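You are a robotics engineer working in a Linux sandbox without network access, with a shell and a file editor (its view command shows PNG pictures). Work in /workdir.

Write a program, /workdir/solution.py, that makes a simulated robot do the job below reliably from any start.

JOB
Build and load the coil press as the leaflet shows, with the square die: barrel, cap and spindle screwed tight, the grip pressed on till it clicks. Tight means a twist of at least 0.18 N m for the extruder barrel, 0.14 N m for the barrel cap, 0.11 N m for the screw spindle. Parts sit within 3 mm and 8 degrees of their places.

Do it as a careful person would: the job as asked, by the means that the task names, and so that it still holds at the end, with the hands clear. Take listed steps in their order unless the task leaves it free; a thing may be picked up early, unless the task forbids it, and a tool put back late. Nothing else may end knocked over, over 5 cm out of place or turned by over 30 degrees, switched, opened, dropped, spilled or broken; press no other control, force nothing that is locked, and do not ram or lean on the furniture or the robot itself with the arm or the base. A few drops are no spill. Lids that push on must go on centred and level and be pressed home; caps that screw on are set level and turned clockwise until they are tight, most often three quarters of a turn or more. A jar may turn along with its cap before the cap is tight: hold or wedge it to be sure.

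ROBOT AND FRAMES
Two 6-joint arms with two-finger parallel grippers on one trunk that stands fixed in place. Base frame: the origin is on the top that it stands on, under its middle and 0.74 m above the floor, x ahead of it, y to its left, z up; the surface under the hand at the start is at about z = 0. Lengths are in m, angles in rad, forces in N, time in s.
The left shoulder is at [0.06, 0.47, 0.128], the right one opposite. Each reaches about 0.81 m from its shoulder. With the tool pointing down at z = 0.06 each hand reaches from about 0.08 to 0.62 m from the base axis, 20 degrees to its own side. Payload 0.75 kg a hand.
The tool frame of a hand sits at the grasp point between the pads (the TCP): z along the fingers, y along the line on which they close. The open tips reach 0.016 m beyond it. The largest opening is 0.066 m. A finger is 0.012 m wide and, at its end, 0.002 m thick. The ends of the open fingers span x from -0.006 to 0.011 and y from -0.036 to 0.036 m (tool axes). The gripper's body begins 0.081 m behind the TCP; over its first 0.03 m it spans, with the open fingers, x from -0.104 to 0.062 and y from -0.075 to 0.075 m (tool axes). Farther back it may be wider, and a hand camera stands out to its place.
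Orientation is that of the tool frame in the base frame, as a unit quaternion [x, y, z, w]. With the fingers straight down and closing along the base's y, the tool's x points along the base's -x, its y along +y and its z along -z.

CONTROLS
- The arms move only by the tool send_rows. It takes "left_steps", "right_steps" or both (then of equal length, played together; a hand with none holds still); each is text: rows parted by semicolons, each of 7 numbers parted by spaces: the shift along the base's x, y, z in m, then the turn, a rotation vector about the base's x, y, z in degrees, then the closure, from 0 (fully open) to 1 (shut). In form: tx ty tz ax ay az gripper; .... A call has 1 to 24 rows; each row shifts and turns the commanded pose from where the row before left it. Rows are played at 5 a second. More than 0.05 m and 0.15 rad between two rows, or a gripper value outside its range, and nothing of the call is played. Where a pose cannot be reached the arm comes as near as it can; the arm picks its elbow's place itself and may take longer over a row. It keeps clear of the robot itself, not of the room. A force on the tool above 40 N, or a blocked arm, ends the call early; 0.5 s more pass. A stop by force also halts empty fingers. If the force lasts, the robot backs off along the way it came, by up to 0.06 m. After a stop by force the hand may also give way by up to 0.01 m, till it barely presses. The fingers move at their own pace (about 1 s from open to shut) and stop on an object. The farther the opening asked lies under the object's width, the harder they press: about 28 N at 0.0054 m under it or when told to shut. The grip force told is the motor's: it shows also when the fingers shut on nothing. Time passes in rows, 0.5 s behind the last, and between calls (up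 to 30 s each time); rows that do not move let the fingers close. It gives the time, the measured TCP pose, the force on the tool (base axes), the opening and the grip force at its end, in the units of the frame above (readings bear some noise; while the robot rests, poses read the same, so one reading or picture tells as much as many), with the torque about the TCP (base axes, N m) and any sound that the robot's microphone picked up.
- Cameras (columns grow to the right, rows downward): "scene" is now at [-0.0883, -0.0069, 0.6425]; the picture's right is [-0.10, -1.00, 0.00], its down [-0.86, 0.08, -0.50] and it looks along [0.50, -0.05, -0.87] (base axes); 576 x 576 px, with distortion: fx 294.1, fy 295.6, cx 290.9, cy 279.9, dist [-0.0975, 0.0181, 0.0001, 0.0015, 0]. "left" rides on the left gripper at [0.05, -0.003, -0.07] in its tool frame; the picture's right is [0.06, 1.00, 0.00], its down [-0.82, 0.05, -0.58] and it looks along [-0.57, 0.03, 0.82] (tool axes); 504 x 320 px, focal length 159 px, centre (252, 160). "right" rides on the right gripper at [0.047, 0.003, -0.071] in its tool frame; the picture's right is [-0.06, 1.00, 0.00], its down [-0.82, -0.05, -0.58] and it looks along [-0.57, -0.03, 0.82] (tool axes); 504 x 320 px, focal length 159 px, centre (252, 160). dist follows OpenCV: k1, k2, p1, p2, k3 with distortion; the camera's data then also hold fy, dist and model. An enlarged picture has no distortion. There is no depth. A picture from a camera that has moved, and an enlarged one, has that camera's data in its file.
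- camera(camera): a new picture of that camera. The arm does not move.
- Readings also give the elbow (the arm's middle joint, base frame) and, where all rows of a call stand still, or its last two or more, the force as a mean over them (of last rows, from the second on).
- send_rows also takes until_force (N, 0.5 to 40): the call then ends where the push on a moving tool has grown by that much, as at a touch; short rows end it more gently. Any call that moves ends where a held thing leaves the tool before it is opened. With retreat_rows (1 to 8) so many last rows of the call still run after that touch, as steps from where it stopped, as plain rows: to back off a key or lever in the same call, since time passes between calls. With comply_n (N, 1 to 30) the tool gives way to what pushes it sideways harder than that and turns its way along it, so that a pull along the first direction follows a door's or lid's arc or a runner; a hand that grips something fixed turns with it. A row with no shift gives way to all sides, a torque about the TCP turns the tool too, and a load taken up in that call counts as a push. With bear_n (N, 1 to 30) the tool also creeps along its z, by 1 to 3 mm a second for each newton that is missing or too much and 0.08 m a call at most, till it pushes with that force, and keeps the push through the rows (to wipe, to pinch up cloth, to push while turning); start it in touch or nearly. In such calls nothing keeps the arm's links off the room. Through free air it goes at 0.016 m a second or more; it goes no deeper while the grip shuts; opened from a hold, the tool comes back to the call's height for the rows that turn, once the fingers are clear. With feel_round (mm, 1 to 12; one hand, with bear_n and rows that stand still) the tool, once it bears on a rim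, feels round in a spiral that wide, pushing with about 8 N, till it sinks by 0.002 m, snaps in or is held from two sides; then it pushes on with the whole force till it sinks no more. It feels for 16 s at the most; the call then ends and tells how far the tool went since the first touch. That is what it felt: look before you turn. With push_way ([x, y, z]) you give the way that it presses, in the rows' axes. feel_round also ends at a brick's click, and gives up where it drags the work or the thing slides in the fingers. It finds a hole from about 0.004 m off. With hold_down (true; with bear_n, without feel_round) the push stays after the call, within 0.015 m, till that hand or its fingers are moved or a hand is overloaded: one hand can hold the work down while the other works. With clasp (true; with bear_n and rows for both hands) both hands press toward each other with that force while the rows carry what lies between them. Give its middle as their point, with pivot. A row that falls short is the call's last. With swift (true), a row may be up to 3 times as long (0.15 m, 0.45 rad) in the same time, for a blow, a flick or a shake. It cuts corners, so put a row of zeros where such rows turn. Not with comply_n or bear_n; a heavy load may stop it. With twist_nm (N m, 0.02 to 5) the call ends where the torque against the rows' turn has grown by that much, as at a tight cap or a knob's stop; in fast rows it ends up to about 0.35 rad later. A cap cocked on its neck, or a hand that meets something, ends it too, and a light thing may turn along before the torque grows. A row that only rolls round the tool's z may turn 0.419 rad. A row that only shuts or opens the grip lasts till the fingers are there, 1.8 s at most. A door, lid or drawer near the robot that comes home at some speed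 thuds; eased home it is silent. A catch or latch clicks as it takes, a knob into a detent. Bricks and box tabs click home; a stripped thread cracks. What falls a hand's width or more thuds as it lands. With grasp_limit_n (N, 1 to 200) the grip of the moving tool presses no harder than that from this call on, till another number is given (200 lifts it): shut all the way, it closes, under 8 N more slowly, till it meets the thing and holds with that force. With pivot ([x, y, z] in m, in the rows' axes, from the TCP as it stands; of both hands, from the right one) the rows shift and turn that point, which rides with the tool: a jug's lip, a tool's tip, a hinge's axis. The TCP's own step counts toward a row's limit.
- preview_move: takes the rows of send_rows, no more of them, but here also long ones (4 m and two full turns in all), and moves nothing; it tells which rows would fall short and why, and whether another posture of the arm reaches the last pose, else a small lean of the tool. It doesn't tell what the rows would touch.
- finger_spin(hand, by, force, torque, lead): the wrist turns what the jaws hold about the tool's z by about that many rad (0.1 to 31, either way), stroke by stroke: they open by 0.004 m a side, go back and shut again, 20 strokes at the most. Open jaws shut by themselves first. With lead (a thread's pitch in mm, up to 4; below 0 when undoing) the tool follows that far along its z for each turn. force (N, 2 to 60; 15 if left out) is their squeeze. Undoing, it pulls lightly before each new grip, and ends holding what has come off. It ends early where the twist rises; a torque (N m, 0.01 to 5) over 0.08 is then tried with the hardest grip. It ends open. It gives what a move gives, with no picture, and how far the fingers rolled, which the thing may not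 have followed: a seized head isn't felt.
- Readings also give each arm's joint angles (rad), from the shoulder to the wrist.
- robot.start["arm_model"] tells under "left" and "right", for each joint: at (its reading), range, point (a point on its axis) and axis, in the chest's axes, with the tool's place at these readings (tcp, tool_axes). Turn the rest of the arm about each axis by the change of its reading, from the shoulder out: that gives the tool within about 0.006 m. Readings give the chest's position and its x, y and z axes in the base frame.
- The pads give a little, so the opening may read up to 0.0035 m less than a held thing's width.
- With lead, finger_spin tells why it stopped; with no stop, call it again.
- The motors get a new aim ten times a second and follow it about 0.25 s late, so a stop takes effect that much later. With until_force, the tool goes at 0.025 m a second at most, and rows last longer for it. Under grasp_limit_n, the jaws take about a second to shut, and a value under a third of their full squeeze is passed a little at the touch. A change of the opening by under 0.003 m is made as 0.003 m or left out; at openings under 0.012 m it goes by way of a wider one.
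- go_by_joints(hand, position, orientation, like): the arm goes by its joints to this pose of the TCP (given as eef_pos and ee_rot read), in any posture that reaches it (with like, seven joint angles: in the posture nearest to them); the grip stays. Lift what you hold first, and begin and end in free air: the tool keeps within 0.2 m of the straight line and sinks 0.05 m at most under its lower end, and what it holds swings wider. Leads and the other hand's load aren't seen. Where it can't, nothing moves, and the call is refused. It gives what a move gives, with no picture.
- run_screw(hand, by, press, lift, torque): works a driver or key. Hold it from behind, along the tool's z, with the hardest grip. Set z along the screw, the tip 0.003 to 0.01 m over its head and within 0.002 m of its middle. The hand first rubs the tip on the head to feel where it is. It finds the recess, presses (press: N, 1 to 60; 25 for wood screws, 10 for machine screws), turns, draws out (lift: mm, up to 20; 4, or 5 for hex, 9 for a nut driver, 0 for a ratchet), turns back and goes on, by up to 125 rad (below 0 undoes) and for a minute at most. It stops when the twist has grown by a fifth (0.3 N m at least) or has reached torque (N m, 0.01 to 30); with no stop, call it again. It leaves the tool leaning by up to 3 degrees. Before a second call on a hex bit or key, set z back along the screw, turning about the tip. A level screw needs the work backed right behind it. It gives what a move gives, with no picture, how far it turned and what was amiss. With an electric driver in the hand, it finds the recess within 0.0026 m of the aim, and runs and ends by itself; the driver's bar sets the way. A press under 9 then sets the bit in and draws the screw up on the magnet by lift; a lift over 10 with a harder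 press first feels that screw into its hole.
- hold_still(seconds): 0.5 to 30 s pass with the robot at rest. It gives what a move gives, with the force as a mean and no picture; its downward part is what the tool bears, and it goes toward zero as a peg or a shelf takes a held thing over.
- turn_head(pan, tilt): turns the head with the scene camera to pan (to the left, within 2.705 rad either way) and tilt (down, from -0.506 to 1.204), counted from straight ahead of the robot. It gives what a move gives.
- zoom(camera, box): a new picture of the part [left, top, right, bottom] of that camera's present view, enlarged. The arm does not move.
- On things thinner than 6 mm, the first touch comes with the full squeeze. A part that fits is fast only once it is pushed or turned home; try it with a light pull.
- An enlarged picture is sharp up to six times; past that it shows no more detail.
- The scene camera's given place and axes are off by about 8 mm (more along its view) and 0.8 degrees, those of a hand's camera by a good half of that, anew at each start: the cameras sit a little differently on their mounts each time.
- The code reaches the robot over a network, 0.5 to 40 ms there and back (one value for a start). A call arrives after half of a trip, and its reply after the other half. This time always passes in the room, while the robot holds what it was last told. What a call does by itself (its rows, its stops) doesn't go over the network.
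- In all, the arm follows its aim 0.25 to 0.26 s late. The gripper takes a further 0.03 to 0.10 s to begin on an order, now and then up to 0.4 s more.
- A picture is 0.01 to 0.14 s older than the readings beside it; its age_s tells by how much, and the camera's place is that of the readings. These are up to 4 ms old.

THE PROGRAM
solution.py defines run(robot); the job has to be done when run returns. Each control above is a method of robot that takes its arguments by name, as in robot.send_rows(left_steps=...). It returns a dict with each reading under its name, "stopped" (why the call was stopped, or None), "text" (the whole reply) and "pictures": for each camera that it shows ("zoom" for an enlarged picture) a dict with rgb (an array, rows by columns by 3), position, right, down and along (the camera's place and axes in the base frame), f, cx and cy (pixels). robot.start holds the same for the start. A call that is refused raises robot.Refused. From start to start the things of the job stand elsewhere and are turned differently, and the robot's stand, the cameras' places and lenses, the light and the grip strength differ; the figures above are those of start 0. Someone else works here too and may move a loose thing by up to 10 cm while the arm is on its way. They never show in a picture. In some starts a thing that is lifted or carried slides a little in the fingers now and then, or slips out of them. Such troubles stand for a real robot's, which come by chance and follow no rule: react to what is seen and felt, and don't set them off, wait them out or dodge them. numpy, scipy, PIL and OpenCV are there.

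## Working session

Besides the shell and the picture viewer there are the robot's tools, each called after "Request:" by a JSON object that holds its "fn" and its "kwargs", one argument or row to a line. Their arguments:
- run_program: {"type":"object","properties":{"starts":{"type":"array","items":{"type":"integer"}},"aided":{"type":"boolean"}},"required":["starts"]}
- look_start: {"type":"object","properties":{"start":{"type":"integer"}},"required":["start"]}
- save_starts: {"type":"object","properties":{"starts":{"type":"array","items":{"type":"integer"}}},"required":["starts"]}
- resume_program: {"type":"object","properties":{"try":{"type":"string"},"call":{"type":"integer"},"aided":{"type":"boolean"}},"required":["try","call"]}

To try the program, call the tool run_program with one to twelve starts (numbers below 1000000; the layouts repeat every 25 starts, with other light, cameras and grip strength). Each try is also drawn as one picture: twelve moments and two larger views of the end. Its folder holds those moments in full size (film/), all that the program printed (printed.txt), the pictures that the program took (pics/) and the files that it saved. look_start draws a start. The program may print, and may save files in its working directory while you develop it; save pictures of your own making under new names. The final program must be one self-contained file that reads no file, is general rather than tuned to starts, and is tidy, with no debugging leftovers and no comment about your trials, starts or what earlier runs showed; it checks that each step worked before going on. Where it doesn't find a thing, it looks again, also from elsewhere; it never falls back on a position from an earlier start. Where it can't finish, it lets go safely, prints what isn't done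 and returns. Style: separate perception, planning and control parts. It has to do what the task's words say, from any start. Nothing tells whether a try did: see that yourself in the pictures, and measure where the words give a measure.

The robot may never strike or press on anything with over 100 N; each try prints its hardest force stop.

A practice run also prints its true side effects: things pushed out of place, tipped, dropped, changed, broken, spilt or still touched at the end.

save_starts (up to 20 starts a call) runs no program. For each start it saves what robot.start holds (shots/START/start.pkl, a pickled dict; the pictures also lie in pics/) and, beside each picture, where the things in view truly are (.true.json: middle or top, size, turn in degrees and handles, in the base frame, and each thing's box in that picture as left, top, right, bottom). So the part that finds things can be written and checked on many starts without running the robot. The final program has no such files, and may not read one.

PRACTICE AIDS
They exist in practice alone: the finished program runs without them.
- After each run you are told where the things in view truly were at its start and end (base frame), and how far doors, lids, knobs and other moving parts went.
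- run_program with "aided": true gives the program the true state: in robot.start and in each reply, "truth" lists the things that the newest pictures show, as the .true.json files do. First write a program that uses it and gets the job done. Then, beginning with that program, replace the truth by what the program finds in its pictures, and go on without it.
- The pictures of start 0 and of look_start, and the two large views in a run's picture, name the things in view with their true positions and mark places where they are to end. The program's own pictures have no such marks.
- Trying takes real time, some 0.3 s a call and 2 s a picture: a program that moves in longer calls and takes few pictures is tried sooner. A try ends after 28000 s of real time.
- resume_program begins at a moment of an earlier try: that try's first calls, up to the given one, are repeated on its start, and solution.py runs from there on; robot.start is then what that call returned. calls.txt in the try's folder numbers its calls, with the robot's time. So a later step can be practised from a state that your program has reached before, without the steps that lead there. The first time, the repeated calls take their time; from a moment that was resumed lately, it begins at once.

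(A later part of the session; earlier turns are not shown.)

Request:
{"fn": "run_program", "kwargs": {
  "starts": [1022,322,347,372],
  "aided": true
}}

```text
start 1022: the program ran to its end; ended at 383 s after 114 calls; force stops 0; side effects: none; picture: runs/069_start1022/film.png
truly, at the start (base frame, m): extruder stand middle [0.53, -0.075, 0.046], turned 90.0 degrees; sealing ring middle [0.49, -0.345, 0.023], turned 90.0 degrees; square die middle [0.58, -0.295, 0.023], turned 90.0 degrees; terracotta clay plug middle [0.429, -0.044, 0.024], turned 34.0 degrees; white clay plug middle [0.357, 0.149, 0.016], turned 91.0 degrees; extruder piston middle [0.602, 0.169, 0.022], turned -12.0 degrees; extruder barrel middle [0.393, -0.267, 0.033], turned 81.0 degrees; barrel cap middle [0.43, 0.054, 0.023], turned -115.0 degrees; screw spindle middle [0.474, 0.324, 0.012], turned -71.0 degrees; black hand grip middle [0.669, 0.201, 0.01], turned -178.0 degrees; coil press leaflet middle [0.225, -0.063, 0.133], turned 91.0 degrees; coil press ware board middle [0.51, -0.075, 0.02], turned 90.0 degrees; strap die middle [0.58, -0.225, 0.023], turned 90.0 degrees; teal t-shirt middle [0.382, 0.415, 0.035], its own corners (two of the hem, then the upper outer ends) [[0.462, 0.409, 0.002], [0.383, 0.389, 0.001], [0.364, 0.513, 0.001], [0.442, 0.341, 0.003]], the middle of its top edge [0.289, 0.467, 0.002], 18% lying open; round die middle [0.58, -0.365, 0.023], turned 90.0 degrees
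truly, at the end (base frame, m): extruder stand middle [0.53, -0.075, 0.046], turned 90.0 degrees; sealing ring middle [0.49, -0.345, 0.023], turned 90.0 degrees; square die middle [0.58, -0.295, 0.023], turned 90.0 degrees; terracotta clay plug middle [0.429, -0.044, 0.024], turned 34.0 degrees; white clay plug middle [0.357, 0.149, 0.016], turned 91.0 degrees; extruder piston middle [0.602, 0.169, 0.022], turned -12.0 degrees; extruder barrel middle [0.393, -0.262, 0.032], turned 89.0 degrees; barrel cap middle [0.43, 0.054, 0.023], turned -115.0 degrees; screw spindle middle [0.516, 0.221, 0.024], turned 8.0 degrees; black hand grip middle [0.669, 0.201, 0.01], turned -178.0 degrees; blue towel middle [0.322, -0.541, 0.019], its own corners [[0.266, -0.623, 0.001], [0.216, -0.476, 0.002], [0.312, -0.466, 0.029], [0.437, -0.581, 0.001]], 25% lying open; teal t-shirt middle [0.382, 0.415, 0.035], its own corners (two of the hem, then the upper outer ends) [[0.462, 0.409, 0.002], [0.383, 0.389, 0.001], [0.364, 0.513, 0.001], [0.442, 0.341, 0.003]], the middle of its top edge [0.289, 0.467, 0.002], 18% lying open; folded teal t-shirt middle [0.546, 0.668, 0.031], turned 91.0 degrees; folded teal t-shirt middle [0.537, 0.663, 0.01], turned 89.0 degrees; round die middle [0.58, -0.365, 0.023], turned 90.0 degrees
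#102 FETCHED left op 27.0

start 322: the program ran to its end; ended at 325 s after 88 calls; force stops 0; side effects: none; picture: runs/069_start322/film.png
truly, at the start (base frame, m): extruder stand middle [0.53, -0.075, 0.046], turned 90.0 degrees; sealing ring middle [0.49, -0.345, 0.023], turned 90.0 degrees; square die middle [0.58, -0.295, 0.023], turned 90.0 degrees; terracotta clay plug middle [0.429, -0.044, 0.024], turned 34.0 degrees; white clay plug middle [0.357, 0.149, 0.016], turned 91.0 degrees; extruder piston middle [0.602, 0.169, 0.022], turned -12.0 degrees; extruder barrel middle [0.393, -0.267, 0.033], turned 81.0 degrees; barrel cap middle [0.43, 0.054, 0.023], turned -115.0 degrees; screw spindle middle [0.474, 0.324, 0.012], turned -71.0 degrees; black hand grip middle [0.669, 0.201, 0.01], turned -178.0 degrees; coil press leaflet middle [0.225, -0.063, 0.133], turned 91.0 degrees; strap die middle [0.58, -0.225, 0.023], turned 90.0 degrees; coil press ware board middle [0.51, -0.075, 0.02], turned 90.0 degrees; round die middle [0.58, -0.365, 0.023], turned 90.0 degrees; blue towel middle [0.322, -0.541, 0.019], its own corners [[0.266, -0.623, 0.001], [0.216, -0.476, 0.002], [0.312, -0.466, 0.029], [0.437, -0.581, 0.001]], 25% lying open; teal t-shirt middle [0.382, 0.415, 0.035], its own corners (two of the hem, then the upper outer ends) [[0.462, 0.409, 0.002], [0.383, 0.389, 0.001], [0.364, 0.513, 0.001], [0.442, 0.341, 0.003]], the middle of its top edge [0.289, 0.467, 0.002], 18% lying open
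truly, at the end (base frame, m): extruder stand middle [0.53, -0.075, 0.046], turned 90.0 degrees; sealing ring middle [0.49, -0.345, 0.023], turned 90.0 degrees; square die middle [0.58, -0.295, 0.023], turned 90.0 degrees; terracotta clay plug middle [0.429, -0.044, 0.024], turned 34.0 degrees; white clay plug middle [0.357, 0.149, 0.016], turned 91.0 degrees; extruder piston middle [0.602, 0.169, 0.022], turned -12.0 degrees; extruder barrel middle [0.393, -0.262, 0.032], turned 89.0 degrees; barrel cap middle [0.43, 0.054, 0.023], turned -115.0 degrees; screw spindle middle [0.458, 0.126, 0.024], turned 128.0 degrees; black hand grip middle [0.669, 0.201, 0.01], turned -178.0 degrees; blue towel middle [0.322, -0.541, 0.019], its own corners [[0.266, -0.623, 0.001], [0.216, -0.476, 0.002], [0.312, -0.466, 0.029], [0.437, -0.581, 0.001]], 25% lying open; teal t-shirt middle [0.382, 0.415, 0.035], its own corners (two of the hem, then the upper outer ends) [[0.462, 0.409, 0.002], [0.383, 0.389, 0.001], [0.364, 0.513, 0.001], [0.442, 0.341, 0.003]], the middle of its top edge [0.289, 0.467, 0.002], 18% lying open; folded teal t-shirt middle [0.546, 0.668, 0.031], turned 91.0 degrees; folded teal t-shirt middle [0.537, 0.663, 0.01], turned 89.0 degrees; round die middle [0.58, -0.365, 0.023], turned 90.0 degrees
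#77 FETCHED left op 27.1

start 347: the program ran to its end; ended at 326 s after 90 calls; force stops 0; side effects: class tee was pushed out of place; picture: runs/069_start347/film.png
truly, at the start (base frame, m): extruder stand middle [0.53, -0.075, 0.046], turned 90.0 degrees; sealing ring middle [0.49, -0.345, 0.023], turned 90.0 degrees; square die middle [0.58, -0.295, 0.023], turned 90.0 degrees; terracotta clay plug middle [0.429, -0.044, 0.024], turned 34.0 degrees; white clay plug middle [0.357, 0.149, 0.016], turned 91.0 degrees; extruder piston middle [0.602, 0.169, 0.022], turned -12.0 degrees; extruder barrel middle [0.393, -0.267, 0.033], turned 81.0 degrees; barrel cap middle [0.43, 0.054, 0.023], turned -115.0 degrees; screw spindle middle [0.474, 0.324, 0.012], turned -71.0 degrees; black hand grip middle [0.669, 0.201, 0.01], turned -178.0 degrees; coil press leaflet middle [0.225, -0.063, 0.133], turned 91.0 degrees; coil press ware board middle [0.51, -0.075, 0.02], turned 90.0 degrees; strap die middle [0.58, -0.225, 0.023], turned 90.0 degrees; teal t-shirt middle [0.382, 0.415, 0.035], its own corners (two of the hem, then the upper outer ends) [[0.462, 0.409, 0.002], [0.383, 0.389, 0.001], [0.364, 0.513, 0.001], [0.442, 0.342, 0.003]], the middle of its top edge [0.289, 0.467, 0.002], 18% lying open; round die middle [0.58, -0.365, 0.023], turned 90.0 degrees; blue towel middle [0.323, -0.541, 0.019], its own corners [[0.266, -0.623, 0.001], [0.216, -0.476, 0.002], [0.312, -0.466, 0.029], [0.437, -0.581, 0.001]], 25% lying open
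truly, at the end (base frame, m): extruder stand middle [0.53, -0.075, 0.046], turned 90.0 degrees; sealing ring middle [0.49, -0.345, 0.023], turned 90.0 degrees; square die middle [0.58, -0.295, 0.023], turned 90.0 degrees; terracotta clay plug middle [0.429, -0.044, 0.024], turned 34.0 degrees; white clay plug middle [0.357, 0.149, 0.016], turned 91.0 degrees; extruder piston middle [0.611, 0.072, 0.022], turned 4.0 degrees; extruder barrel middle [0.393, -0.261, 0.032], turned 89.0 degrees; barrel cap middle [0.43, 0.054, 0.023], turned -115.0 degrees; screw spindle middle [0.508, 0.201, 0.028], turned -78.0 degrees; black hand grip middle [0.669, 0.201, 0.01], turned -178.0 degrees; blue towel middle [0.323, -0.541, 0.019], its own corners [[0.266, -0.623, 0.001], [0.216, -0.476, 0.002], [0.312, -0.466, 0.029], [0.437, -0.581, 0.001]], 25% lying open; folded teal t-shirt middle [0.545, 0.668, 0.031], turned 91.0 degrees; folded teal t-shirt middle [0.537, 0.663, 0.01], turned 89.0 degrees; round die middle [0.58, -0.365, 0.023], turned 90.0 degrees
#78 FETCHED left op 27.2

start 372: the program ran to its end; ended at 407 s after 116 calls; force stops 0; side effects: none; picture: runs/069_start372/film.png
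truly, at the start (base frame, m): extruder stand middle [0.53, -0.075, 0.046], turned 90.0 degrees; sealing ring middle [0.49, -0.345, 0.023], turned 90.0 degrees; square die middle [0.58, -0.295, 0.023], turned 90.0 degrees; terracotta clay plug middle [0.429, -0.044, 0.024], turned 34.0 degrees; white clay plug middle [0.357, 0.149, 0.016], turned 91.0 degrees; extruder piston middle [0.602, 0.169, 0.022], turned -12.0 degrees; extruder barrel middle [0.393, -0.267, 0.033], turned 81.0 degrees; barrel cap middle [0.43, 0.054, 0.023], turned -115.0 degrees; screw spindle middle [0.474, 0.324, 0.012], turned -71.0 degrees; black hand grip middle [0.669, 0.201, 0.01], turned -178.0 degrees; coil press leaflet middle [0.225, -0.063, 0.133], turned 91.0 degrees; coil press ware board middle [0.51, -0.075, 0.02], turned 90.0 degrees; strap die middle [0.58, -0.225, 0.023], turned 90.0 degrees; teal t-shirt middle [0.382, 0.415, 0.035], its own corners (two of the hem, then the upper outer ends) [[0.462, 0.409, 0.002], [0.383, 0.389, 0.001], [0.364, 0.513, 0.001], [0.442, 0.341, 0.003]], the middle of its top edge [0.289, 0.467, 0.002], 18% lying open
truly, at the end (base frame, m): extruder stand middle [0.53, -0.075, 0.046], turned 90.0 degrees; sealing ring middle [0.49, -0.345, 0.023], turned 90.0 degrees; square die middle [0.58, -0.295, 0.023], turned 90.0 degrees; terracotta clay plug middle [0.429, -0.044, 0.024], turned 34.0 degrees; white clay plug middle [0.357, 0.149, 0.016], turned 91.0 degrees; extruder piston middle [0.602, 0.169, 0.022], turned -12.0 degrees; extruder barrel middle [0.393, -0.262, 0.032], turned 89.0 degrees; barrel cap middle [0.43, 0.054, 0.023], turned -115.0 degrees; screw spindle middle [0.461, 0.126, 0.024], turned 127.0 degrees; black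 hand grip middle [0.669, 0.201, 0.01], turned -178.0 degrees; blue towel middle [0.322, -0.541, 0.019], its own corners [[0.266, -0.623, 0.001], [0.216, -0.476, 0.002], [0.312, -0.466, 0.029], [0.437, -0.581, 0.001]], 25% lying open; teal t-shirt middle [0.382, 0.415, 0.035], its own corners (two of the hem, then the upper outer ends) [[0.462, 0.409, 0.002], [0.383, 0.389, 0.001], [0.364, 0.513, 0.001], [0.442, 0.341, 0.003]], the middle of its top edge [0.289, 0.467, 0.002], 18% lying open; folded teal t-shirt middle [0.546, 0.668, 0.031], turned 91.0 degrees; folded teal t-shirt middle [0.537, 0.663, 0.01], turned 89.0 degrees; round die middle [0.58, -0.365, 0.023], turned 90.0 degrees
#104 FETCHED left op 26.9
```

```bash
cd /workdir; for s in 1022 322 347 372; do echo == $s; grep -v "place \|delivery\|foot" runs/069_start$s/trace.txt | awk '/checkpoint setup/{f=1} f' | cut -c1-150 | head -22; done; cat cr.py
```

```text
== 1022
#63 t198 checkpoint setup call 63
#69 t215  c14 l crew spindle [442.7 322.9 7.9](0.99 0.07 0.09) e0.60 c0.99 s0.56 d [3.0 -0.2 -2.4] 4.5s mid-stand [-56.0 399.6 -0.8] TRUE mid-stand [-
#69 t215   ferry left 36.4 s cost 5.7
#69 t215 PICK l screw spindle cost 5.7 lean 77 tool [-0.16  0.24 -0.96] -> [526.3 187.0 25.3](0.00 1.00 0.00)
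#72 t248  c15 l crew spindle [443.5 322.8 3.9](0.98 0.07 0.17) e0.59 c1.00 s0.58 d [0.4 0.0 -0.7] 1.9s mid-stand [-55.7 399.6 -1.5] TRUE mid-stand [-5
#76 t255 shut 200 op 26.9 F 33
#78 t256  c16 l crew spindle [440.8 323.9 39.9](0.98 0.07 0.17) e0.67 c1.00 s0.60 d [-0.3 -0.9 -0.2] 1.9s mid-stand [-58.3 400.4 34.7] TRUE mid-stand 
#78 t256 held [61.9 0.1 26.6](-0.97 -0.01 -0.23) op 0.0269
#78 t256 picked held [61.9 0.1 26.6](-0.97 -0.01 -0.23) op 0.0269
#78 t256 LAY l screw spindle [526.3 187.0 25.3](0.00 1.00 0.00)
#81 t264  c17 l crew spindle [526.8 186.9 68.6](0.01 1.00 0.01) e0.60 c1.00 s0.60 d [0.0 0.0 -0.1] 2.1s mid-stand [-10.4 299.8 57.0] TRUE mid-stand [-
#81 t264 held [61.9 0.2 26.6](-0.97 -0.01 -0.23) op 0.0269
#88 t278  c18 l crew spindle [526.8 183.1 19.8](0.01 1.00 0.07) e0.47 c0.99 s0.44 d [1.5 -3.8 -2.7] 4.8s mid-stand [-10.3 296.0 10.4] TRUE mid-stand [
#89 t278  c19 l crew spindle [527.1 183.2 18.8](0.01 1.00 0.07) e0.48 c0.99 s0.46 d [1.7 -3.7 -3.4] 5.8s mid-stand [-10.1 296.0 9.7] TRUE mid-stand [-
#89 t278   ferry left 28.5 s cost inf
#89 t278 PICK l screw spindle cost 3.4 lean 71 tool [-0.   -0.25 -0.97] -> [537.5 -74.0 172.0](0.00 0.00 1.00)
#92 t317  c20 l crew spindle [525.6 184.8 17.8](-0.01 0.98 0.17) e0.57 c1.00 s0.54 d [-1.7 0.8 1.2] 1.4s mid-stand [-12.4 297.1 12.6] TRUE mid-stand [
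#100 t327 shut 200 op 27.0 F 33
#102 t329  c21 l crew spindle [524.8 185.3 51.4](-0.00 0.98 0.18) e0.61 c1.00 s0.60 d [0.5 -0.2 -1.0] 1.4s mid-stand [-12.9 297.7 46.3] TRUE mid-stand
#102 t329 held [59.3 -0.0 32.7](-0.95 -0.01 -0.32) op 0.027
#102 t329 picked held [59.3 -0.0 32.7](-0.95 -0.01 -0.32) op 0.027
#102 t329 >> FETCHED left op 27.0
== 322
#64 t206 checkpoint setup call 64
#69 t223  c14 l crew spindle [437.4 328.5 4.7](0.98 0.08 0.17) e0.64 c0.99 s0.60 d [9.7 0.2 -2.5] 4.8s mid-stand [-56.7 398.8 -0.6] TRUE mid-stand [-5
#69 t223   ferry left 44.5 s cost inf
#69 t223 PICK l screw spindle cost 3.7 lean 71 tool [-0.18  0.23 -0.96] -> [532.4 -67.1 172.0](0.00 0.00 1.00)
#72 t256  c15 l crew spindle [437.4 328.3 3.4](0.98 0.07 0.19) e0.65 c1.00 s0.64 d [-0.1 -0.6 -0.6] 2.0s mid-stand [-56.8 398.2 -1.2] TRUE mid-stand [
#75 t262 shut 200 op 27.1 F 32
#77 t264  c16 l crew spindle [438.5 326.7 44.1](0.98 0.08 0.17) e0.69 c1.00 s0.65 d [-0.4 0.0 -0.7] 2.2s mid-stand [-55.6 397.1 38.7] TRUE mid-stand [
#77 t264 held [59.5 -0.0 30.0](-0.95 0.00 -0.31) op 0.0271
#77 t264 picked held [59.5 -0.0 30.0](-0.95 0.00 -0.31) op 0.0271
#77 t264 >> FETCHED left op 27.1
#79 t271  c17 l crew spindle [532.9 -68.4 202.4](-0.01 0.02 1.00) e0.71 c1.00 s0.61 d [0.9 -0.3 -0.1] 2.3s mid-stand [0.2 -0.6 229.4] TRUE mid-stand [
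#79 t271 held [59.2 -0.1 31.3](-0.95 0.01 -0.32) op 0.0271
#79 t271   ferry left 26.1 s cost 4.6
#79 t271 LAY l screw spindle [491.5 151.9 25.3](-0.87 -0.50 0.00)
#82 t308  c18 l crew spindle [490.5 152.9 63.4](-0.87 -0.49 -0.00) e0.69 c1.00 s0.67 d [-0.1 0.3 -0.3] 2.0s mid-stand [-75.9 200.9 51.4] TRUE mid-stan
#82 t308 held [59.4 -0.1 31.3](-0.95 0.00 -0.31) op 0.0271
#88 t325 end wall 356 cpu 149 {'turn_head': array([1.  , 0.36, 0.  ]), 'camera': array([1.  , 0.61, 0.  ]), 'send_rows': array([ 53.  ,  79.88, 862.  
== 347
#63 t201 checkpoint setup call 63
#69 t219  c14 l crew spindle [433.1 317.7 6.4](0.99 0.04 0.13) e0.65 c0.98 s0.63 d [9.3 -4.1 -1.8] 3.9s mid-stand [-51.2 395.8 -0.4] TRUE mid-stand [-
#69 t219   ferry left 32.3 s cost inf
#69 t219 PICK l screw spindle cost 3.3 lean 71 tool [-0.19 -0.09 -0.98] -> [522.9 -76.5 172.0](0.00 0.00 1.00)
#72 t252  c15 l crew spindle [434.2 317.7 6.4](0.98 0.05 0.17) e0.66 c1.00 s0.64 d [0.9 0.5 1.4] 2.1s mid-stand [-50.4 396.3 1.0] TRUE mid-stand [-56.
#76 t259 shut 200 op 27.2 F 32
#78 t260  c16 l crew spindle [436.9 317.4 45.0](0.98 0.06 0.16) e0.71 c1.00 s0.65 d [-0.4 -0.5 -1.0] 2.1s mid-stand [-47.7 396.1 39.4] TRUE mid-stand 
#78 t260 held [59.4 0.0 30.4](-0.95 0.00 -0.32) op 0.0272
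#78 t260 picked held [59.4 0.0 30.4](-0.95 0.00 -0.32) op 0.0272
#78 t260 >> FETCHED left op 27.2
#80 t267  c17 l crew spindle [520.5 -77.1 206.1](0.01 0.00 1.00) e0.68 c1.00 s0.62 d [0.3 -0.0 -0.1] 2.1s mid-stand [-1.9 -0.6 233.0] TRUE mid-stand [
#80 t267 held [59.5 -0.1 30.3](-0.95 0.01 -0.31) op 0.0272
#80 t267   ferry left 24.3 s cost 4.5
#80 t267 LAY l screw spindle [544.7 203.3 25.3](-0.87 -0.50 0.00)
#83 t302  c18 l crew spindle [525.8 192.6 61.5](-0.87 -0.49 0.08) e0.32 c1.00 s0.31 d [-17.5 -10.1 1.6] 2.2s mid-stand [-31.1 250.1 52.4] TRUE mid-sta
#84 t302  c19 l crew spindle [515.9 185.5 26.8](-0.72 -0.33 0.60) e0.37 c1.00 s0.36 d [-16.8 -8.6 0.9] 5.2s mid-stand [-35.3 249.0 38.3] TRUE mid-stan
#84 t302 held [59.5 -0.1 30.3](-0.95 0.01 -0.31) op 0.0272
#90 t326 end wall 636 cpu 137 {'turn_head': array([1.  , 0.32, 0.  ]), 'camera': array([1.  , 0.61, 0.  ]), 'send_rows': array([ 54.  , 366.93, 856.  
== 372
#64 t205 checkpoint setup call 64
#70 t222  c14 l crew spindle [442.6 318.4 8.7](1.00 0.06 0.08) e0.59 c0.98 s0.61 d [1.8 -1.5 -2.1] 4.7s mid-stand [-54.4 398.9 -0.2] TRUE mid-stand [-
#70 t222   ferry left 43.5 s cost 4.7
#70 t222 PICK l screw spindle cost 4.7 lean -78 tool [-0.15  0.24 -0.96] -> [546.2 148.6 25.3](-0.50 0.87 0.00)
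#74 t262  c15 l crew spindle [444.1 318.6 6.7](0.99 0.07 0.15) e0.55 c1.00 s0.48 d [1.2 0.5 0.9] 2.3s mid-stand [-53.2 399.4 0.7] TRUE mid-stand [-56.
#80 t271 shut 200 op 26.9 F 33
#82 t272  c16 l crew spindle [442.7 320.2 40.8](0.99 0.06 0.15) e0.49 c1.00 s0.47 d [-1.5 -0.1 -2.1] 2.8s mid-stand [-54.5 400.9 34.5] TRUE mid-stand 
#83 t272  c17 l crew spindle [443.4 318.8 46.7](0.99 0.08 0.08) e0.52 c1.00 s0.54 d [-4.1 2.6 -12.9] 5.1s mid-stand [-53.7 400.2 38.0] TRUE mid-stand 
#83 t272 held [-55.9 -0.4 20.9](0.99 0.01 -0.15) op 0.0269
#83 t272 picked held [-55.9 -0.4 20.9](0.99 0.01 -0.15) op 0.0269
#83 t272 LAY l screw spindle [546.2 148.6 25.3](-0.50 0.87 0.00)
#86 t288  c18 l crew spindle [547.1 150.5 67.0](-0.51 0.86 0.03) e0.55 c1.00 s0.51 d [0.1 0.2 -2.2] 2.8s mid-stand [-8.5 262.2 56.3] TRUE mid-stand [-
#86 t288 held [-54.6 0.2 26.6](0.97 -0.00 -0.24) op 0.0269
#93 t303  c19 l crew spindle [546.0 145.7 18.3](-0.49 0.86 0.13) e0.53 c0.98 s0.51 d [0.5 -3.7 -2.7] 3.8s mid-stand [-8.8 257.5 11.3] TRUE mid-stand [
#93 t303   ferry left 27.0 s cost inf
#93 t303 PICK l screw spindle cost 3.3 lean 71 tool [ 0.1  -0.18 -0.98] -> [535.8 -78.2 172.0](0.00 0.00 1.00)
#96 t339  c20 l crew spindle [546.8 147.0 18.2](-0.50 0.85 0.18) e0.58 c1.00 s0.53 d [0.4 0.7 1.9] 1.9s mid-stand [-8.4 258.2 13.3] TRUE mid-stand [-1
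#102 t347 shut 200 op 26.9 F 33
#104 t349  c21 l crew spindle [546.6 149.3 53.1](-0.51 0.85 0.16) e0.68 c1.00 s0.66 d [0.4 -0.0 -1.8] 1.5s mid-stand [-9.0 260.5 47.2] TRUE mid-stand 
#104 t349 held [58.9 -0.1 32.1](-0.96 0.00 -0.29) op 0.0269
#104 t349 picked held [58.9 -0.1 32.1](-0.96 0.00 -0.29) op 0.0269
#104 t349 >> FETCHED left op 26.9
import sys,glob,cv2,numpy as np
d=sorted(glob.glob('/workdir/runs/%s'%(sys.argv[1] if '_' in sys.argv[1] else '%03d_*'%int(sys.argv[1]))))[0]
F=sorted(glob.glob(d+'/c/*.jpg')); idx=[]
for a in sys.argv[2:]:
    idx+=list(range(len(F)))[slice(*[int(x) if x else None for x in a.split(':')])] if ':' in a else [int(a)]
ims=[cv2.imread(F[i]) for i in idx]; nc=3 if len(ims)<=9 else 4
if nc==4: ims=[cv2.resize(i,None,fx=.75,fy=.75,interpolation=cv2.INTER_AREA) for i in ims]
ims+=[ims[0]*0]*(-len(ims)%nc); cv2.imwrite('/workdir/view/a.png',np.vstack([np.hstack(ims[j:j+nc]) for j in range(0,len(ims),nc)])); print(len(F))
```

View /workdir/runs/069_start347/film.png

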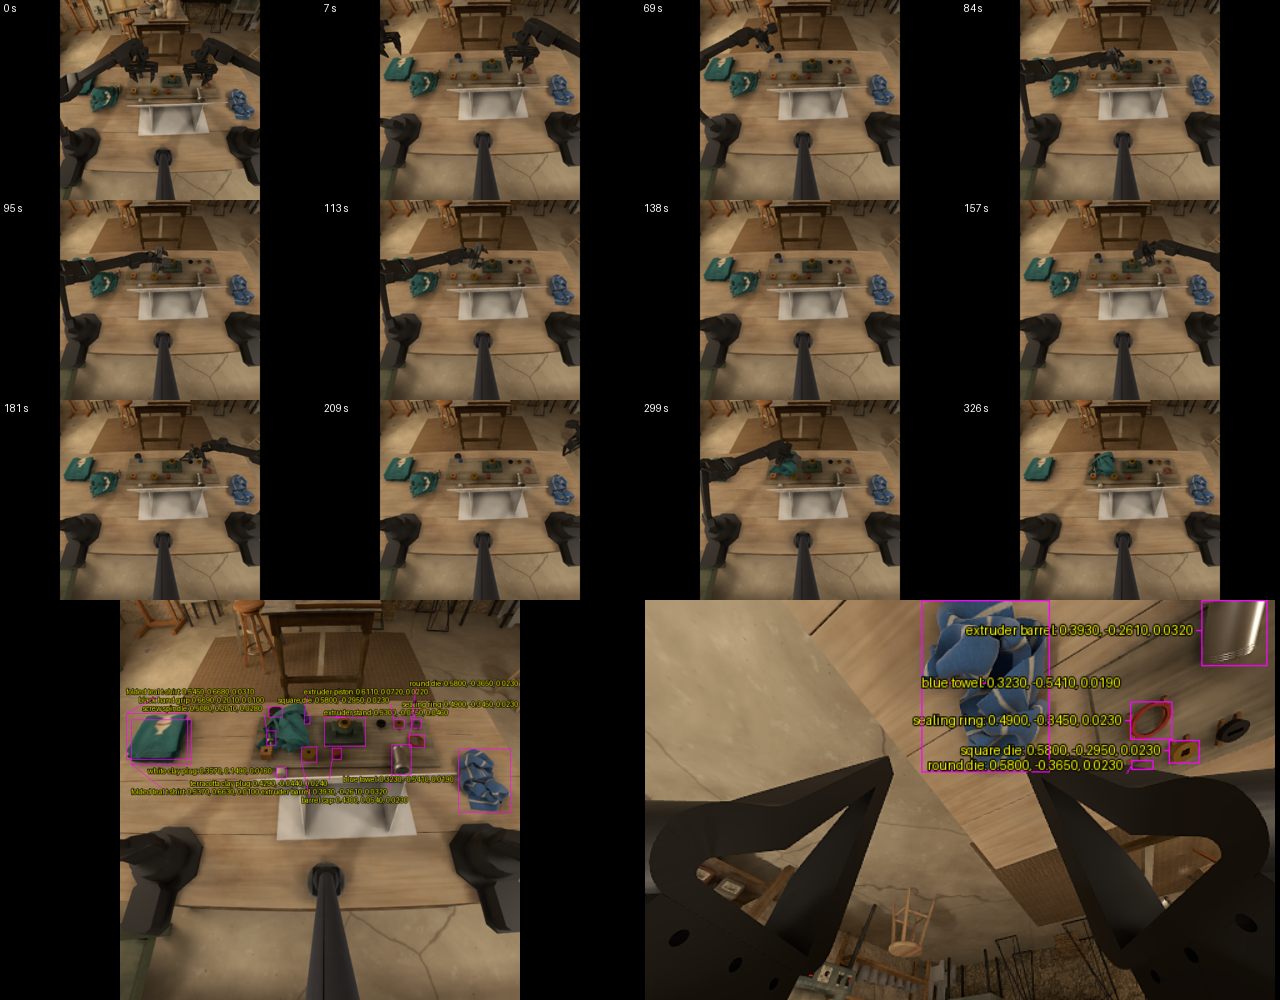

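```bash
cd /workdir; python - <<'E'
import cv2,numpy as np,pickle
rows=[]
for s in (1022,322,347,372):
    ims=[]
    for i in (14,15,16):
        d=cv2.imread(f'/workdir/runs/069_start{s}/c/{i:03d}.jpg'); ims.append(cv2.resize(d,(420,267),interpolation=cv2.INTER_AREA))
    rows.append(np.hstack(ims))
cv2.imwrite('view/a.png',np.vstack(rows))
E
sed -n 1,140p src/p2_vision.py
```

```text
# ======================================================================================
# Perception
# ======================================================================================

# Mean and spread of log(R/G), log(G/B) and log brightness over the picture's median.
COLOURS = {
    "brass": ((0.39, 1.10, 0.0), (0.14, 0.33, 3.0)),
    "red": ((1.05, 0.30, 0.0), (0.22, 0.17, 3.0)),
    "clay": ((0.78, 0.55, 0.0), (0.12, 0.14, 3.0)),
    "blue": ((-0.30, -0.45, 0.0), (0.25, 0.28, 3.0)),
    "green": ((-0.08, 0.28, -0.5), (0.09, 0.13, 0.8)),
    "white": ((0.12, 0.23, 0.45), (0.06, 0.08, 0.45)),
    "steel": ((0.18, 0.27, 0.0), (0.2, 0.22, 3.0)),
    "black": ((0.17, 0.2, -1.4), (0.2, 0.25, 0.45)),
    "glint": ((0.08, 0.14, -0.3), (0.05, 0.08, 0.55)),      # of the lamp, on a black face
    "wood": ((0.52, 0.68, 0.0), (0.09, 0.14, 3.0)),
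}
TABLE_HUE = np.float32([0.21, 0.32])
BOARD_HUE = np.float32([0.18, 0.31])

# How far a fit may stray from its guess: along the frame's axes, and about them.
FREE = np.array([0.02, 0.02, 0.02, 0.2, 0.2, 0.2])
CLOSE = np.array([0.004, 0.004, 0.004, 0.2, 0.2, 0.2])
SNUG = np.array([0.002, 0.002, 0.004, 0.02, 0.02, 0.2])
RESTING = np.array([0.02, 0.02, 0.004, 0.2, 0.2, 0.2])
STANDING = np.array([0.02, 0.02, 0.02, 0.03, 0.03, 0.2])
UPRIGHT = np.array([0.02, 0.02, 0.02, 0.005, 0.005, 0.2])
LEVEL = np.array([0.02, 0.02, 0.02, 0.0015, 0.0015, 0.2])
FLAT = np.array([0.05, 0.05, 0.002, 0.005, 0.005, 0.2])


class View:
    """An undistorted picture and the pose of its camera in the working frame."""

    def __init__(self, picture, pose=None):
        self.rgb = picture["rgb"]
        self.f = picture["f"]
        self.centre = np.array([picture["cx"], picture["cy"]]) - 0.5
        self.pose = pose or camera_pose(picture)
        self.size = np.array(self.rgb.shape[1::-1])
        self.free = np.ones(self.rgb.shape[:2], np.uint8)
        self._maps = {}

    def project(self, points):
        local = (np.asarray(points) - self.pose.p) @ self.pose.R
        return self.f * local[..., :2] / np.maximum(local[..., 2:], 1e-3) + self.centre

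    @property
    def matrix(self):
        return np.array([[self.f, 0, self.centre[0]], [0, self.f, self.centre[1]], [0, 0, 1]])

    def ray(self, pixel):
        return self.pose.R @ np.append((np.asarray(pixel) - self.centre) / self.f, 1)

    def on_level(self, pixel, height):
        ray = self.ray(pixel)
        return self.pose.p + ray * (height - self.pose.p[2]) / ray[2]

    def pixel_size(self, point):
        return float((point - self.pose.p) @ self.pose.axis) / self.f

    def hide(self, points, margin=4):
        """Ignore from now on what lies behind the convex body that the points span."""
        hull = cv2.convexHull(np.clip(self.project(points), -9000, 9000).astype(np.int32))
        cv2.fillConvexPoly(self.free, hull, 0)
        cv2.polylines(self.free, [hull], True, 0, 2 * margin)
        self._maps = {}

    def hide_body(self, shape, pose, margin=4):
        for z0, z1, _, outer in shape.tubes:
            rims = [outer * heading(a) + z * Z for a in around(16) for z in (z0, z1)]
            self.hide(pose(rims), margin)
        for box in shape.boxes:
            self.hide(pose(list(product(*box.T))), margin)

    def hide_mask(self, mask, margin=4):
        self.free[cv2.dilate(mask, np.ones((2 * margin + 1,) * 2)) > 0] = 0
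        self._maps = {}

    def shows(self, pixels):
        within = ((pixels > 3) & (pixels < self.size - 4)).all(-1)
        x, y = np.clip(np.round(pixels).astype(int), 0, self.size - 1).T
        return within & (self.free[y, x] > 0)

    @cached_property
    def tone(self):
        return cv2.GaussianBlur(np.log(self.rgb.astype(np.float32) + 25), (0, 0), 1.0)

    @cached_property
    def chroma(self):
        level = np.log(cv2.GaussianBlur(self.rgb.astype(np.float32), (0, 0), 1.2) + 4)
        red, green, blue = cv2.split(level)
        light = np.maximum(green - np.percentile(green[::4, ::4], 60), -1.4)
        return np.dstack([red - green, green - blue, light]).astype(np.float32)

    def likeness(self, colour):
        """How well each pixel fits one of the COLOURS, from 0 to 1."""
        if colour not in self._maps:
            mean, spread = np.float32(COLOURS[colour])
            off = (((self.chroma - mean) / spread) ** 2).sum(2)
            self._maps[colour] = 1 / (1 + (off / 3) ** 2)
        return self._maps[colour]

    def oriented_edges(self, shrink, crisp=False):
        """Edge evidence for eight directions of the normal, in a picture shrunk so often.

        With crisp, soft shading like that of polished metal does not count.
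        """
        if (shrink, crisp) not in self._maps:
            small = shrunk(self.tone, shrink)
            if crisp:
                small = small - cv2.GaussianBlur(small, (0, 0), 2.5)
            gx, gy = cv2.Sobel(small, -1, 1, 0) / 8, cv2.Sobel(small, -1, 0, 1) / 8
            xx, yy, xy = (gx * gx).sum(2), (gy * gy).sum(2), (gx * gy).sum(2)
            hidden = shrunk(self.free.astype(np.float32), shrink) < 0.99
            maps = []
            for twice in around(8):
                along = (xx - yy) * np.cos(twice) + 2 * xy * np.sin(twice)
                evidence = np.float32(np.maximum(along, 0) ** 2 / (xx + yy + 0.03 ** 2) ** 2)
                evidence = cv2.blur(cv2.dilate(evidence, np.ones((2, 2))), (2, 2), anchor=(0, 0))
                maps.append(np.where(hidden, np.float32(0.3), evidence))
            self._maps[shrink, crisp] = maps
        return self._maps[shrink, crisp]

    def nearest_edges(self, pixels, normals, spread):
        """For each pixel, the offset along its normal to the best edge, and its strength."""
        steps = np.arange(-int(2.5 * spread) - 3, int(2.5 * spread) + 4)
        across = normals[:, ::-1] * [1, -1]
        grid = (pixels[:, None, None] + normals[:, None, None] * steps[:, None, None]
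                + across[:, None, None] * np.array([-2, 0, 2])[:, None])
        grid = grid.reshape(len(pixels), -1, 2).astype(np.float32)
        tones = cv2.remap(self.tone, grid, None, cv2.INTER_LINEAR, None, cv2.BORDER_REPLICATE)
        tones = tones.reshape(len(pixels), -1, 3, 3).mean(2)
        slope = np.linalg.norm(tones[:, 2:] - tones[:, :-2], axis=2) / 2
        before, here, after = slope[:, :-2], slope[:, 1:-1], slope[:, 2:]
        strength = ((here >= before) & (here > after)) * here ** 2 / (here ** 2 + 0.025 ** 2)
        best = (strength * np.exp(-0.5 * (steps[2:-2] / spread) ** 2)).argmax(1)
        pick = np.arange(len(pixels)), best
```

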